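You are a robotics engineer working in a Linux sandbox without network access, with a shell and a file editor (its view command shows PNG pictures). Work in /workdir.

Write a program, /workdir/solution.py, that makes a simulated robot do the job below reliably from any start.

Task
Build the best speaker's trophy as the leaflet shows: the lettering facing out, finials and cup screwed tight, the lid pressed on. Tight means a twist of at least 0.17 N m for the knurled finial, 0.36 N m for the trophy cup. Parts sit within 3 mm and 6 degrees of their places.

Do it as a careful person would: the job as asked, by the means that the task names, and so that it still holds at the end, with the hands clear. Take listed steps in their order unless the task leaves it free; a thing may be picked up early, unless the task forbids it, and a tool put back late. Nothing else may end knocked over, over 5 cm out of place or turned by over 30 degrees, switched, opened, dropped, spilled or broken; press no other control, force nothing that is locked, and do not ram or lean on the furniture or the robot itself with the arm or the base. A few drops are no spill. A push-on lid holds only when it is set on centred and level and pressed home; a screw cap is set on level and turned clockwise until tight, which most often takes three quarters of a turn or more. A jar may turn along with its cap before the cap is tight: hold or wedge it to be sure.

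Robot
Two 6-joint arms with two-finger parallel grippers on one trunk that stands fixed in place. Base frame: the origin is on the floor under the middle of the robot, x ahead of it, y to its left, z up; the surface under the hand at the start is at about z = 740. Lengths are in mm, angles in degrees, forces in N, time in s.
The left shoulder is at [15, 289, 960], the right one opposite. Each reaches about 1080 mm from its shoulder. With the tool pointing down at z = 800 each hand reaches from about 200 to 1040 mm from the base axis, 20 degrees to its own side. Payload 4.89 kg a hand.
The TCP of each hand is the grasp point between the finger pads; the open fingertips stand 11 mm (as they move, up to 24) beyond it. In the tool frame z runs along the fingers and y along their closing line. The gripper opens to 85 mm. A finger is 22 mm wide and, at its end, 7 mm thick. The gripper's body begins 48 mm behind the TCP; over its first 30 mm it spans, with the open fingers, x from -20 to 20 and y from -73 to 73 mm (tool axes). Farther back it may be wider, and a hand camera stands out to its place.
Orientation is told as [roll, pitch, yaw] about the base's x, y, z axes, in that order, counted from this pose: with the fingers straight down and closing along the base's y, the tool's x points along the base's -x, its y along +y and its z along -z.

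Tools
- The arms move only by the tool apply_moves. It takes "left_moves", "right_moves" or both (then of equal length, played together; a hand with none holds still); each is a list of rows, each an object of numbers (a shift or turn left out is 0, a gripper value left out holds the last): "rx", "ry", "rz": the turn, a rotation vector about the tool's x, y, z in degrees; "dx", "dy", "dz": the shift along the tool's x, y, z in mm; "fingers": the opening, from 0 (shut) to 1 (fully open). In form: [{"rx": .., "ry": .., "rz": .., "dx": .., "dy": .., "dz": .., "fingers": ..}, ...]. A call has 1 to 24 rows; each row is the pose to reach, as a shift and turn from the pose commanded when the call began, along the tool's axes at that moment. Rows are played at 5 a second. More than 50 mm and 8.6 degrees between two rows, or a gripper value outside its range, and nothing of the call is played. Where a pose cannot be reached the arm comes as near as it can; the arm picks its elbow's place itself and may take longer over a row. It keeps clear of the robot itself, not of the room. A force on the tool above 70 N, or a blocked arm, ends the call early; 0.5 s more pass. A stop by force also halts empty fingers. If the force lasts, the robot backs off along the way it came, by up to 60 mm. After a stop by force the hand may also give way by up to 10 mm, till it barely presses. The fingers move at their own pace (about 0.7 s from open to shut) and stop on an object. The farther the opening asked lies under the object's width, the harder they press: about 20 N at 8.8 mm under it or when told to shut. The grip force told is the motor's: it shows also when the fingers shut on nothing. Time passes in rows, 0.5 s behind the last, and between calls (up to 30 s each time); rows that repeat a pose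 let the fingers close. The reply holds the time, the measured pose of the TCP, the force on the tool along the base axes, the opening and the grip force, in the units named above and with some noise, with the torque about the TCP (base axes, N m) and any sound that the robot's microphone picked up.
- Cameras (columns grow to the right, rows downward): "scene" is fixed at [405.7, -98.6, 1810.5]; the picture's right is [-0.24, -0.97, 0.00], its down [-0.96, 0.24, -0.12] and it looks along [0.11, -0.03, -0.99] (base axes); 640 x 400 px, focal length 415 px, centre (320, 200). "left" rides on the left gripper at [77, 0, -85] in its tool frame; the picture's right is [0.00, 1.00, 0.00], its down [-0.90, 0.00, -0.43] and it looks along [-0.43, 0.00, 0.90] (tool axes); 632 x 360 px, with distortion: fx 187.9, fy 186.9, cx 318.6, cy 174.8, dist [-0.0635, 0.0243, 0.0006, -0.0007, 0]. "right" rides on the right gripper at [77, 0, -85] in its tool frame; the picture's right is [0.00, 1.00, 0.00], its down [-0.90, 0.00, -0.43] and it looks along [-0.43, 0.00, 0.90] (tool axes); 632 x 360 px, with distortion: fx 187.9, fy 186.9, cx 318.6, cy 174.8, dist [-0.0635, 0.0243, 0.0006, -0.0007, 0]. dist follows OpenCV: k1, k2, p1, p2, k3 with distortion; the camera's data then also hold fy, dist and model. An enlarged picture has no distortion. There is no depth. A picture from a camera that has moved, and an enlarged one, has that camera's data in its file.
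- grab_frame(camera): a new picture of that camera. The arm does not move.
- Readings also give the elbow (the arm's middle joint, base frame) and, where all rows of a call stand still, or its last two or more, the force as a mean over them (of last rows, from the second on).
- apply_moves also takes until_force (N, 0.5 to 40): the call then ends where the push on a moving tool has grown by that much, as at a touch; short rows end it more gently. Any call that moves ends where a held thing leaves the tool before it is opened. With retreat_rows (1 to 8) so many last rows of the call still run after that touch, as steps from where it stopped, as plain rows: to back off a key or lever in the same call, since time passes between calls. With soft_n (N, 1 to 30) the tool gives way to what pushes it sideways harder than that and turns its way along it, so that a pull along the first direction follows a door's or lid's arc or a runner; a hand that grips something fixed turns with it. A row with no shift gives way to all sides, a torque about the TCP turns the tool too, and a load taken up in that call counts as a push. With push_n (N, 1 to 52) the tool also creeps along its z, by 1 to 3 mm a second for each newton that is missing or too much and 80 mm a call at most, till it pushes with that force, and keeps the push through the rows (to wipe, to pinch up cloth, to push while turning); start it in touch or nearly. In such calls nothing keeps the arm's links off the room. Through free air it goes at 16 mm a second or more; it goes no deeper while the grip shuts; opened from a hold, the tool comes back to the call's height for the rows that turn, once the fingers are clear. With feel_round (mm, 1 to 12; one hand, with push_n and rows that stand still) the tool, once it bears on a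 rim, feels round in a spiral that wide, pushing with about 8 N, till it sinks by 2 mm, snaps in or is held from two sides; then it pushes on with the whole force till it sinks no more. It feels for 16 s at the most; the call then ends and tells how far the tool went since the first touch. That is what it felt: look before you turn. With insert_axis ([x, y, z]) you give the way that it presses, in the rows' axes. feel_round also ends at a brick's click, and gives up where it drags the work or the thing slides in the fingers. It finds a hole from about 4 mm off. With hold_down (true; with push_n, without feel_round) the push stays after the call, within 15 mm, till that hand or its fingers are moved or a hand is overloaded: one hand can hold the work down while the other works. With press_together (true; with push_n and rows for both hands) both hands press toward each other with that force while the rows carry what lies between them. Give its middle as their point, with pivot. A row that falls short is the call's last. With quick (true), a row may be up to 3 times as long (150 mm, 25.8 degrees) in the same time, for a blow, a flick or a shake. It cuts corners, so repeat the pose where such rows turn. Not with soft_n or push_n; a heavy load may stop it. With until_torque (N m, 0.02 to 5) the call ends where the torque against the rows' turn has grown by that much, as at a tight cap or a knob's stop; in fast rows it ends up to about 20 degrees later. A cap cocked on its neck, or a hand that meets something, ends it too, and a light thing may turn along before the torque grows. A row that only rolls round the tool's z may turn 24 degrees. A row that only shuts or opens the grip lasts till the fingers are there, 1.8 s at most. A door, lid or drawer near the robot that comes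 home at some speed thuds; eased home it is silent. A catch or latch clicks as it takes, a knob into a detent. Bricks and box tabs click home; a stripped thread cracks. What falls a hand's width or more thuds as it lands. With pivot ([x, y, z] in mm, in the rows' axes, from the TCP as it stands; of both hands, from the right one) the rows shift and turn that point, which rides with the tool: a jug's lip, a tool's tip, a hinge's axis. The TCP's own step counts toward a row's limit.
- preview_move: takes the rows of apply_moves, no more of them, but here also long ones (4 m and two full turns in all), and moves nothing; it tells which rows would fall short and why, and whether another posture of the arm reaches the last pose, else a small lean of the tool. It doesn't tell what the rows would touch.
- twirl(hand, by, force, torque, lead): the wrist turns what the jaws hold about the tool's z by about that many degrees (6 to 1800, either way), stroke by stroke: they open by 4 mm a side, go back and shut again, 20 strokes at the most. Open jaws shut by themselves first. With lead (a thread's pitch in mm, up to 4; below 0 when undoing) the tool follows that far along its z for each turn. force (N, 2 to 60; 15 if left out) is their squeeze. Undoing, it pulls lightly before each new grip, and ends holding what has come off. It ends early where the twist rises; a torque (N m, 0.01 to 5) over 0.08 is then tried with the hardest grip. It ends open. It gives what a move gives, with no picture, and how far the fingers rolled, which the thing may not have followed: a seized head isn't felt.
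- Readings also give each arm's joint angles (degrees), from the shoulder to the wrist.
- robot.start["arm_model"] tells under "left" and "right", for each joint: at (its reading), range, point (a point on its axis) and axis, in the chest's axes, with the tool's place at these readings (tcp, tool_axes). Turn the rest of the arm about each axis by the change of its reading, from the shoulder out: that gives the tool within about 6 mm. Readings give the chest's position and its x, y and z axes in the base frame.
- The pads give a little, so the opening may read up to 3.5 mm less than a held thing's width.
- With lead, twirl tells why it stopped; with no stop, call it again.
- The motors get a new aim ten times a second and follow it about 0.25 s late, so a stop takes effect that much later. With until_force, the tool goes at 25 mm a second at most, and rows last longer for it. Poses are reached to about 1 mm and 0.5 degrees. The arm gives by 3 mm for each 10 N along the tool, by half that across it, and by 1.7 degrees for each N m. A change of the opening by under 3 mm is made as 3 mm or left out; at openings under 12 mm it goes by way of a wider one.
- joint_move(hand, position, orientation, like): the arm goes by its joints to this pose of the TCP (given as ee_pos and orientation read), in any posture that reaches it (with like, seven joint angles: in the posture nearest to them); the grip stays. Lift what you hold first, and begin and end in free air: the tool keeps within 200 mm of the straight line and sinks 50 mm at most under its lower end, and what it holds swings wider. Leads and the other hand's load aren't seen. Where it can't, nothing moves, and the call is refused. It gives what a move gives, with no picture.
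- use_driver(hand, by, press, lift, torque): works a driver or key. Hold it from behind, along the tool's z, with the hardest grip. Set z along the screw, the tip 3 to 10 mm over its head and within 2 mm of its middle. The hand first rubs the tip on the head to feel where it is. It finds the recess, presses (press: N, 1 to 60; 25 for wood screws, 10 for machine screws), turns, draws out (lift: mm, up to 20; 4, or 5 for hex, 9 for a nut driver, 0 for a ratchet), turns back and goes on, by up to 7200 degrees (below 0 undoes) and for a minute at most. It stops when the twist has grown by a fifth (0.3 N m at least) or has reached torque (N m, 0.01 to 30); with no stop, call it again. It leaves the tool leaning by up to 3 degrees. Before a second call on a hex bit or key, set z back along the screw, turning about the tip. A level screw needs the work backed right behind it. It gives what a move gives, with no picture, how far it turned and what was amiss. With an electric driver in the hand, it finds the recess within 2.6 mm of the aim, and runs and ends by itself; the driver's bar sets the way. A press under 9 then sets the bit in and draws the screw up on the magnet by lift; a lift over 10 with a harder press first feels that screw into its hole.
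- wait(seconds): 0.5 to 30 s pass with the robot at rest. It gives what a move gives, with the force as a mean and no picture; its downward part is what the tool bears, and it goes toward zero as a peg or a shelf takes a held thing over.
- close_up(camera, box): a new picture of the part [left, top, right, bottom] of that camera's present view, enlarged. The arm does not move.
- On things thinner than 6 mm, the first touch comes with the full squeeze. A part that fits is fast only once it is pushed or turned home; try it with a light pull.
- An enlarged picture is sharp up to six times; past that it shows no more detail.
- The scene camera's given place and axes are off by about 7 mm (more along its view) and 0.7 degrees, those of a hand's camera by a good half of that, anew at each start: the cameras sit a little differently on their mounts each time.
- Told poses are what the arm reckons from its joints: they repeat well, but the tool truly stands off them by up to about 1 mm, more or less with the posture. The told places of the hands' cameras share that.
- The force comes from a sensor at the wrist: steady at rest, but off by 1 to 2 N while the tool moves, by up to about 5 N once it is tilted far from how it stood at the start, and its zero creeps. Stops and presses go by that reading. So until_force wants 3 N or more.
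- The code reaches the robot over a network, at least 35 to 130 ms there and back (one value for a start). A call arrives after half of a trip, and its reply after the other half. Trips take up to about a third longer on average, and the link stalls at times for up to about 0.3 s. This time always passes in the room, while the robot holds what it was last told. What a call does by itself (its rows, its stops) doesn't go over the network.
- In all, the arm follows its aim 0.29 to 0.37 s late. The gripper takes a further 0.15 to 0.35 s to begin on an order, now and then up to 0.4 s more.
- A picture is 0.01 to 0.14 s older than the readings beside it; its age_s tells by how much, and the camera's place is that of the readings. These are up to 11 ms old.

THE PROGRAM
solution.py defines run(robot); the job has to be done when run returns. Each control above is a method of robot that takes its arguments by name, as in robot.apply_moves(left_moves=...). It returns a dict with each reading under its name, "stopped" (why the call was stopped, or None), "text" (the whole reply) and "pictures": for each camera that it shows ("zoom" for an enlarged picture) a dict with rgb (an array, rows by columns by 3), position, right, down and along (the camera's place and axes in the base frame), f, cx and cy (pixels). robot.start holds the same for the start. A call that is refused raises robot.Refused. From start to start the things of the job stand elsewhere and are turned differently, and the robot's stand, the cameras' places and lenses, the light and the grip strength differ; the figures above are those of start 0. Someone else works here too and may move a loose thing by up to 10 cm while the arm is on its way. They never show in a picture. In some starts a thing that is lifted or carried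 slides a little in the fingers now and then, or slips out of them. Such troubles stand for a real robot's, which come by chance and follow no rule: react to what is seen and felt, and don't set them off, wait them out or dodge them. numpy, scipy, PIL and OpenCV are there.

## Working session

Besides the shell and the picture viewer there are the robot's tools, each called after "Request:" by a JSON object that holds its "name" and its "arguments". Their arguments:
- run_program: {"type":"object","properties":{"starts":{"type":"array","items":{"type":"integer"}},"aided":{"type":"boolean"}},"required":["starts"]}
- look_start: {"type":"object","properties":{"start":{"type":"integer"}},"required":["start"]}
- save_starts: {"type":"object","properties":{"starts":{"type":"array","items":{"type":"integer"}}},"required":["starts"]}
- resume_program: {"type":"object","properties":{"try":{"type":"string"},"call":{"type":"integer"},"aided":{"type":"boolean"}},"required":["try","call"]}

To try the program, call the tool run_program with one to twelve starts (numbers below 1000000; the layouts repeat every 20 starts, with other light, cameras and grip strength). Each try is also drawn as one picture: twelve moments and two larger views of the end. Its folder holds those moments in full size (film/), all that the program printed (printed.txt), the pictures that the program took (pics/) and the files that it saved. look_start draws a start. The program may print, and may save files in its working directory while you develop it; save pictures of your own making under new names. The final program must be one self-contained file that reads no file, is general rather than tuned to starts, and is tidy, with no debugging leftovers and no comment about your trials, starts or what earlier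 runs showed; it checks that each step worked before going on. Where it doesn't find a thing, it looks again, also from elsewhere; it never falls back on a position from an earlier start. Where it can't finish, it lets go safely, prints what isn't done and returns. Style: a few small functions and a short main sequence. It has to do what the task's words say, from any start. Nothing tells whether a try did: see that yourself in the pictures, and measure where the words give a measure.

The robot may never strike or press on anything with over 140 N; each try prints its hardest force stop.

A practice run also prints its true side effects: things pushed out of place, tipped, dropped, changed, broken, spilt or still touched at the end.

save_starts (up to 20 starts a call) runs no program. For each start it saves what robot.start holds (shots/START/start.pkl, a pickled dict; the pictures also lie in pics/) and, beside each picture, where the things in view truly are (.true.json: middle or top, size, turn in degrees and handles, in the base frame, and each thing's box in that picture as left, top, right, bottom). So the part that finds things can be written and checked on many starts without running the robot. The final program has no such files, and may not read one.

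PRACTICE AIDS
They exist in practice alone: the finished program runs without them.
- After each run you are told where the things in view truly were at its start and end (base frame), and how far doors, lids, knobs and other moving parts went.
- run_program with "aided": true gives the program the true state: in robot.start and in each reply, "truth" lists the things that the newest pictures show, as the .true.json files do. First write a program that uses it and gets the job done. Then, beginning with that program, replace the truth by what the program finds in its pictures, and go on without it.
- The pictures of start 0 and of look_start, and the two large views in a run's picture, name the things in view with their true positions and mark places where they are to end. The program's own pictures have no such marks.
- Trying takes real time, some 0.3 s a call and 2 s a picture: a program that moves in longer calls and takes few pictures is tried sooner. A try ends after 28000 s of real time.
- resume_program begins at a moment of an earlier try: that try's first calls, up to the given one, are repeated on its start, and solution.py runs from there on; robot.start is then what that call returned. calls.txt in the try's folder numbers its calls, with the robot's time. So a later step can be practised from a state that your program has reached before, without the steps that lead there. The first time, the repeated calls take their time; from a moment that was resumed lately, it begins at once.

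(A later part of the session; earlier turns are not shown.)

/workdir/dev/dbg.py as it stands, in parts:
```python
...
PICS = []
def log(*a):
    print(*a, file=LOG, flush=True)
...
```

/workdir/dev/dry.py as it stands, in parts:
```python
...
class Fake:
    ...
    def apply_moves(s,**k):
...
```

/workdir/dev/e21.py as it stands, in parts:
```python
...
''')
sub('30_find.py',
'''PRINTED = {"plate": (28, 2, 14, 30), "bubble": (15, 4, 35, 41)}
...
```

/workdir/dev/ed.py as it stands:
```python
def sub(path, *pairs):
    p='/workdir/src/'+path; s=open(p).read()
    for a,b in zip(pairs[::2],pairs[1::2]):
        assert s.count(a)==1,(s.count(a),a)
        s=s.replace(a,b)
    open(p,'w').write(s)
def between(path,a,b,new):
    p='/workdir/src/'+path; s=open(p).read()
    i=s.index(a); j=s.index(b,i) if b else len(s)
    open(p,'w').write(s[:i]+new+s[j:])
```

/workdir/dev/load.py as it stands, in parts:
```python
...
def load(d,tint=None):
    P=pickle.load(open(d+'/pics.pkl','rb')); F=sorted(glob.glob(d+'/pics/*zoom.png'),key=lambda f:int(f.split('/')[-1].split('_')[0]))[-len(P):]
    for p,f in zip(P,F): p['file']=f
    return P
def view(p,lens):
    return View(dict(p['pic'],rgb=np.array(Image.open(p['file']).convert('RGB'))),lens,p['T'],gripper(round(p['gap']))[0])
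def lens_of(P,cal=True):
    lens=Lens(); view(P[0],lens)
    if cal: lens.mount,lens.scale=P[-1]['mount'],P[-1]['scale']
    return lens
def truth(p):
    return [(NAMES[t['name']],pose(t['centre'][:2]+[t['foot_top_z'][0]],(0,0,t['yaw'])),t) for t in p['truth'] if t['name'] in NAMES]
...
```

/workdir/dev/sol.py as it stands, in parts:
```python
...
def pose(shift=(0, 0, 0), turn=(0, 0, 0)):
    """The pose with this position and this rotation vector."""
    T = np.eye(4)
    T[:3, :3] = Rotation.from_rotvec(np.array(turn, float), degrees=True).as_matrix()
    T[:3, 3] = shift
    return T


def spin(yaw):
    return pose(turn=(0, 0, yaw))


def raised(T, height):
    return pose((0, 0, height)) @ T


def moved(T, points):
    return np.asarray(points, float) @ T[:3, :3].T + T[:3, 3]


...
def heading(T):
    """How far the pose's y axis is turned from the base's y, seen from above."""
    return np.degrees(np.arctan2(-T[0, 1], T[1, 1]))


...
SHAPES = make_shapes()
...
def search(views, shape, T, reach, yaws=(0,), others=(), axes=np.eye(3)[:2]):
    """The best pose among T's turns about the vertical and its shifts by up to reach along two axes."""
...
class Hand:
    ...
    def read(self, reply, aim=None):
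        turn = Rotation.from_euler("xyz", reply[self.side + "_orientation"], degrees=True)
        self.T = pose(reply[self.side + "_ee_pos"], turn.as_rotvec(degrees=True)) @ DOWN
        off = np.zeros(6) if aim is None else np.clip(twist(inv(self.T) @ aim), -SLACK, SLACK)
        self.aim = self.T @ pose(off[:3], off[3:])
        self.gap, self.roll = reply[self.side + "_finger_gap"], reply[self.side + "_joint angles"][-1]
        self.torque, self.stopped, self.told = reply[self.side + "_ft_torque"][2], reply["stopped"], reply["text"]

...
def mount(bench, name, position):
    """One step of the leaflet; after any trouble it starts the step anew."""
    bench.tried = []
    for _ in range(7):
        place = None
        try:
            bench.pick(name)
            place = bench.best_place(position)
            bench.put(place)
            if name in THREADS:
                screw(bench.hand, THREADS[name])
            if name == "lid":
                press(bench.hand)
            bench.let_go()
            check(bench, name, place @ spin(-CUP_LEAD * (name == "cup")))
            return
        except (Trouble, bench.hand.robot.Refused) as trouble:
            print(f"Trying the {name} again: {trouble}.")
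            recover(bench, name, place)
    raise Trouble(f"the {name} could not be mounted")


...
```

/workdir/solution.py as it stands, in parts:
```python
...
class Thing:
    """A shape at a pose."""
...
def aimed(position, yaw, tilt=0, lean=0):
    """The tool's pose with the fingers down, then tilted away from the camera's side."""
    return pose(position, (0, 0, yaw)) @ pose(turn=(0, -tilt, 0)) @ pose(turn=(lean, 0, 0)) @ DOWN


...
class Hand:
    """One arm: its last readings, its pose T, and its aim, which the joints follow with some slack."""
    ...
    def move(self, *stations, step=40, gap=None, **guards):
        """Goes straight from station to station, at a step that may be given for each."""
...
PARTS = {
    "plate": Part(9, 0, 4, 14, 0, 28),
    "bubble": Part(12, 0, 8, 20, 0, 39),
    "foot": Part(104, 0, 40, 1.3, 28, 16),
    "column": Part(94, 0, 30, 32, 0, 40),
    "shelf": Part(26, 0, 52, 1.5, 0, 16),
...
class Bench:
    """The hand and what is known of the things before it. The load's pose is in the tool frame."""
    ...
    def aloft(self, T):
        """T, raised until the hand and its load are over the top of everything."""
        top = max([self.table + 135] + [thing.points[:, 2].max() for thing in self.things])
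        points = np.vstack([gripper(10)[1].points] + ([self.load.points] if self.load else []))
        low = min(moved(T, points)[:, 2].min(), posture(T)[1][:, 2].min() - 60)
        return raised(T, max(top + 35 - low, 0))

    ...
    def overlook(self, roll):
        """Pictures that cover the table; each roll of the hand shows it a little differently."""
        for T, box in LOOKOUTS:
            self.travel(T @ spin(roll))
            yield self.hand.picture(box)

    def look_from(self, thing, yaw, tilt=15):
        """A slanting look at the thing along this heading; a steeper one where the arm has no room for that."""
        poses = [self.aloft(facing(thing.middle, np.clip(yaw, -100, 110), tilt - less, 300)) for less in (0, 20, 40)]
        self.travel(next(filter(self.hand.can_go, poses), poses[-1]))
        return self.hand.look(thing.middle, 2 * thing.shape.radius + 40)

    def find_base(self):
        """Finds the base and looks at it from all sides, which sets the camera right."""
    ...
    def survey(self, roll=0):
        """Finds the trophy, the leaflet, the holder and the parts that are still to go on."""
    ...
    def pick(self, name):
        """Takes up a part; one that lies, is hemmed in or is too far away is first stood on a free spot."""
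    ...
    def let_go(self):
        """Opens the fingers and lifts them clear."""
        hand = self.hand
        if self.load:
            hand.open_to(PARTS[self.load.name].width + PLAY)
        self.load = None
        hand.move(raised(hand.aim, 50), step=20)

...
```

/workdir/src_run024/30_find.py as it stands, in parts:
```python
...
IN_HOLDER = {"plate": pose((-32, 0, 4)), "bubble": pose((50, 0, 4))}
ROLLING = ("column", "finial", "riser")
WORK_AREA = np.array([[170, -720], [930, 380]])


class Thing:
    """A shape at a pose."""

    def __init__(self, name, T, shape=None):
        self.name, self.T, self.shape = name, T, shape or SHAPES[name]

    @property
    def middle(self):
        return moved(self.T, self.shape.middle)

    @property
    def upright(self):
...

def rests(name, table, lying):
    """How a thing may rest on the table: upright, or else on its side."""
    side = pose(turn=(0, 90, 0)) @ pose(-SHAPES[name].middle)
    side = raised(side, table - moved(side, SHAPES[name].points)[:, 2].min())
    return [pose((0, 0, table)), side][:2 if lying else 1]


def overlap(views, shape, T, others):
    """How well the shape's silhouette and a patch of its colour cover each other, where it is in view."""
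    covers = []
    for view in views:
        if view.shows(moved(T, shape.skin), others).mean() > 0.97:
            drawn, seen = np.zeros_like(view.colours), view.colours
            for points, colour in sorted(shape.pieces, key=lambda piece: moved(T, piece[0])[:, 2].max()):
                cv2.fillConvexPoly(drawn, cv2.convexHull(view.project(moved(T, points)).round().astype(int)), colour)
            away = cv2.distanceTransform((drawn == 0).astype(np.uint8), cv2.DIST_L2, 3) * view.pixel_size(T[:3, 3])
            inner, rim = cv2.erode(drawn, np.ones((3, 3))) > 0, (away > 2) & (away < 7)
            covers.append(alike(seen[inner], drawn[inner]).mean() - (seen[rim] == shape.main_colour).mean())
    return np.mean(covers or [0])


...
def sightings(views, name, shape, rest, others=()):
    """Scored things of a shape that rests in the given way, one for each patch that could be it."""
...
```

```bash
cd /workdir; for d in runs/024* runs/02[0-3]* runs/01[5-9]*; do t=$(grep -h "Trying\|Stopped" $d/printed.txt | sed 's/Trying the //; s/ again//' | tr '\n' ';' | cut -c1-400); [ -n "$t" ] && echo "$d $t"; done; cat runs/024_start107/printed.txt | head -30; grep -n "TROUBLE\|SLID\|# survey" runs/024_start107/log.txt | cut -c1-250
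```

```text
runs/024_start100 foot: the fingers missed the foot.;
runs/024_start101 finial: the fingers missed the finial.;
runs/024_start102 foot: the arm did not get through: stopped in row 9 (right hand): the held thing left the tool; the commanded pose is now the measured one.;finial: the arm did not get through: stopped in row 4 (right hand): the held thing left the tool; the commanded pose is now the measured one.;lid: the arm did not get through: stopped in row 4 (right hand): the held thing left the tool; the commanded pose is n
runs/024_start103 foot: the fingers missed the foot.;
runs/024_start105 plate: the arm did not get through: stopped in row 5 (right hand): the held thing left the tool; the commanded pose is now the measured one.;bubble: the part slipped out of the fingers.;
runs/024_start106 finial: the arm did not get through: stopped in row 3 (right hand): the held thing left the tool; the commanded pose is now the measured one.;
runs/024_start107 plate: the arm did not get through: stopped in row 5 (right hand): the held thing left the tool; the commanded pose is now the measured one.;cup: the arm did not get through: stopped in row 4 (right hand): the held thing left the tool; the commanded pose is now the measured one.;Stopped: <lambda>() takes 2 positional arguments but 3 were given. Not done: cup, lid.;
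runs/024_start108 finial: the fingers missed the finial.;
runs/024_start109 finial: the fingers missed the finial.;
runs/020_start91 plate: forced slide.;bubble: forced slide.;column: forced drop.;column: forced drop.;finial: forced drop.;finial: the thread did not run tight.;finial: the hand met something on its way down to the finial.;finial: the hand met something on its way down to the finial.;finial: the hand met something on its way down to the finial.;finial: the hand met something on its way down to the finial.;finial: 
runs/020_start92 plate: forced slide.;bubble: forced slide.;column: forced drop.;column: the hand met something on its way down to the column.;column: the hand met something on its way down to the column.;column: the hand met something on its way down to the column.;column: the hand met something on its way down to the column.;column: the hand met something on its way down to the column.;column: the hand met somet
runs/020_start95 plate: forced slide.;plate: the plate is not where it was.;bubble: forced slide.;column: forced drop.;column: forced drop.;column: the arm did not get through: stopped in row 6 (right hand): the held thing left the tool; the commanded pose is now the measured one.;column: the arm did not get through: None.;column: the arm did not get through: None.;column: the arm did not get through: None.;column
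runs/020_start96 plate: forced slide.;bubble: forced slide.;column: forced drop.;column: the hand met something on its way down to the column.;column: the column is not where it was.;column: the hand met something on its way down to the column.;column: the hand met something on its way down to the column.;column: the column is not where it was.;column: the hand met something on its way down to the column.;column: 
runs/022_start81 plate: forced slide.;plate: the arm did not get through: None.;plate: the arm did not get through: None.;plate: the arm did not get through: None.;plate: the arm did not get through: None.;plate: the arm did not get through: None.;plate: the arm did not get through: None.;Stopped: the plate could not be mounted. Not done: plate, bubble, foot, foot, column, column, shelf, finial, finial, riser, cup
runs/022_start91 plate: forced slide.;plate: the arm did not get through: stopped in row 11 (right hand): the held thing left the tool; the commanded pose is now the measured one.;plate: the plate is not where it was.;plate: the plate is not where it was.;plate: the plate is not where it was.;plate: the plate is not where it was.;plate: the plate is not where it was.;Stopped: the plate could not be mounted. Not do
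runs/022_start92 plate: forced slide.;bubble: forced slide.;column: forced drop.;column: forced drop.;finial: forced drop.;finial: the finial cannot be gripped where it is.;finial: the finial cannot be gripped where it is.;finial: the finial cannot be gripped where it is.;finial: the finial cannot be gripped where it is.;finial: the finial cannot be gripped where it is.;finial: the finial cannot be gripped where i
runs/022_start95 plate: forced slide.;bubble: forced slide.;column: forced drop.;column: the column cannot be gripped where it is.;column: the column cannot be gripped where it is.;column: the column cannot be gripped where it is.;column: the column cannot be gripped where it is.;column: the column cannot be gripped where it is.;column: the column cannot be gripped where it is.;Stopped: the column could not be mou
runs/015_start66 shelf: the shelf is not where it was.;
runs/015_start73 plate: the plate did not go into its place.;plate: no plate was found.;plate: no plate was found.;plate: no plate was found.;plate: no plate was found.;plate: no plate was found.;plate: no plate was found.;Stopped: the plate could not be mounted. Not done: plate, bubble, foot, foot, column, column, shelf, finial, finial, riser, cup, lid.;
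runs/015_start80 plate: the plate did not go into its place.;plate: no plate was found.;plate: no plate was found.;plate: no plate was found.;plate: no plate was found.;plate: no plate was found.;plate: no plate was found.;Stopped: the plate could not be mounted. Not done: plate, bubble, foot, foot, column, column, shelf, finial, finial, riser, cup, lid.;
runs/017_start65 foot: no foot was found.;cup: the cup is not where it was.;
runs/017_start73 foot: the foot slid in the fingers.;foot: the foot slid in the fingers.;finial: the fingers missed the finial.;
runs/017_start80 shelf: the arm did not get through: stopped in row 5 (right hand): the held thing left the tool; the commanded pose is now the measured one.;finial: the finial slid in the fingers.;
runs/018_start84 cup: the cup is not where it was.;
runs/018_start89 shelf: the shelf slid in the fingers.;
runs/018_start97 shelf: no shelf was found.;
runs/018_start99 finial: the fingers missed the finial.;
Trying the plate again: the arm did not get through: stopped in row 5 (right hand): the held thing left the tool; the commanded pose is now the measured one.
Screwed down by 2206 degrees; the twist at rest was 0.25 N m.
Screwed down by 2208 degrees; the twist at rest was 0.24 N m.
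Trying the cup again: the arm did not get through: stopped in row 4 (right hand): the held thing left the tool; the commanded pose is now the measured one.
Stopped: <lambda>() takes 2 positional arguments but 3 were given. Not done: cup, lid.
20:  # survey base(594,-108) column(410,-304) finial(459,-415) riser(463,-179) foot(354,102) finial(735,-360) foot(413,-4) shelf(582,147) lid(676,-268) cup(562,-269) column(337,23) holder(710,-132) plate(704,-100) bubble(719,-181) leaflet(876,-79)
37:  # TROUBLE in put the arm did not get through: stopped in row 5 (right hand): the held thing left the tool; the commanded pose is now the measured one
46:  # survey base(595,-108) column(410,-304) foot(413,-4) foot(354,102) riser(463,-179) finial(460,-416) shelf(582,147) finial(735,-360) cup(562,-269) lid(676,-268) column(337,23) holder(710,-132) plate(704,-100) bubble(719,-181) leaflet(876,-79)
431:  # TROUBLE in put the arm did not get through: stopped in row 4 (right hand): the held thing left the tool; the commanded pose is now the measured one
440:  # survey base(595,-108) lid(676,-268) holder(712,-131) leaflet(876,-79)
458:  # TROUBLE in pick Traceback (most recent call last):
```

```bash
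cd /workdir/dev; export OMP_NUM_THREADS=1; cat > e40.py <<'EOF'
from ed import *
sub('30_find.py',
'''ROLLING = ("column", "finial", "riser")
WORK_AREA = np.array([[170, -720], [930, 380]])
''','''WORK_AREA = np.array([[170, -720], [930, 380]])

# A part that has fallen over lies with its axis tilted by `tilt`, and rolled about it by one of `rolls`.
# It is then taken across `width`, round the height `hold` on its axis.
Fallen = namedtuple("Fallen", "tilt rolls width hold")
FALLEN = {
    "plate": Fallen(90, [0], 70, 17),
    "bubble": Fallen(90, [0], 44, 39),
    "column": Fallen(90, [0], 30, 40),
    "finial": Fallen(90, [0], 25, 16),
    "riser": Fallen(90, [0], 34, 16),
    "cup": Fallen(74.5, [-40, -20, 0, 20, 40], 80, 47),
}
''')
between('30_find.py','def rests(','def overlap(','''def lying(name, level):
    """The ways in which a part may lie on its side at this level."""
    shape, fallen = SHAPES[name], FALLEN[name]
    rests = [pose(turn=(fallen.tilt, 0, 0)) @ spin(roll) @ pose(-shape.middle) for roll in fallen.rolls]
    return [raised(T, level - moved(T, shape.points)[:, 2].min()) for T in rests]


''')
EOF
python e40.py; cd ..; python dev/build.py >/dev/null; git -C . status >/dev/null 2>&1; cd dev
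cat > t19.py <<'EOF'
from load import *
import re
def desc(s,t):
    z=t.T[:3,2]; return '%.2f(%.0f,%.0f,%.0f|y%.0f t%.0f r%.0f)'%(s,*t.middle,heading(t.T) if t.upright else np.degrees(np.arctan2(z[1],z[0])),np.degrees(np.arccos(np.clip(z[2],-1,1))),np.degrees(np.arcsin(t.T[2,0])))
def cands(views,name,table,others):
    R=[pose((0,0,table))]*(name=='cup')+[r for lv in ((0,16) if name in IN_HOLDER else (0,)) for r in lying(name,table+lv)]
    return sorted([f for r in R for f in sightings(views,name,SHAPES[name],r,others)],key=lambda f:-f[0])
if __name__=='__main__':
  for d in sys.argv[2:]:
    P=load(d); lens=lens_of(P); L=open(d+'/log.txt').read(); n=int(re.search(r'SURVEY (\d+)',L)[1])
    base=[T for p in P[n:n+6] for nm,T,t in truth(p) if nm=='base'][0]; others=[(SHAPES['base'],base)]
    V=[view(p,lens) for p in P[n:n+6]]
    for name in sys.argv[1].split(','):
        m=re.search(r'LOOK %s (\d+) (.*)'%name,L); t=eval(m[2]); k=int(m[1]); t0=time.time()
        print(d[-3:],name,t['centre'],t['yaw'],t['tilt'])
        print('   far ',*[desc(*f) for f in cands(V,name,740,others)[:4]],'%.0fs'%(time.time()-t0)); t0=time.time()
        print('   near',*[desc(*f) for f in cands([view(p,lens) for p in P[k:k+2]],name,740,others)[:4]],'%.0fs'%(time.time()-t0),flush=True)
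EOF
(python t19.py plate,bubble ../runs/025* > /tmp/a.txt &  python t19.py cup ../runs/025* > /tmp/b.txt; wait); cat /tmp/a.txt /tmp/b.txt
```

```text
Still running in the background as job /tmp/bash_jobs.1000/8b3110764b09 (pid 9722).
```

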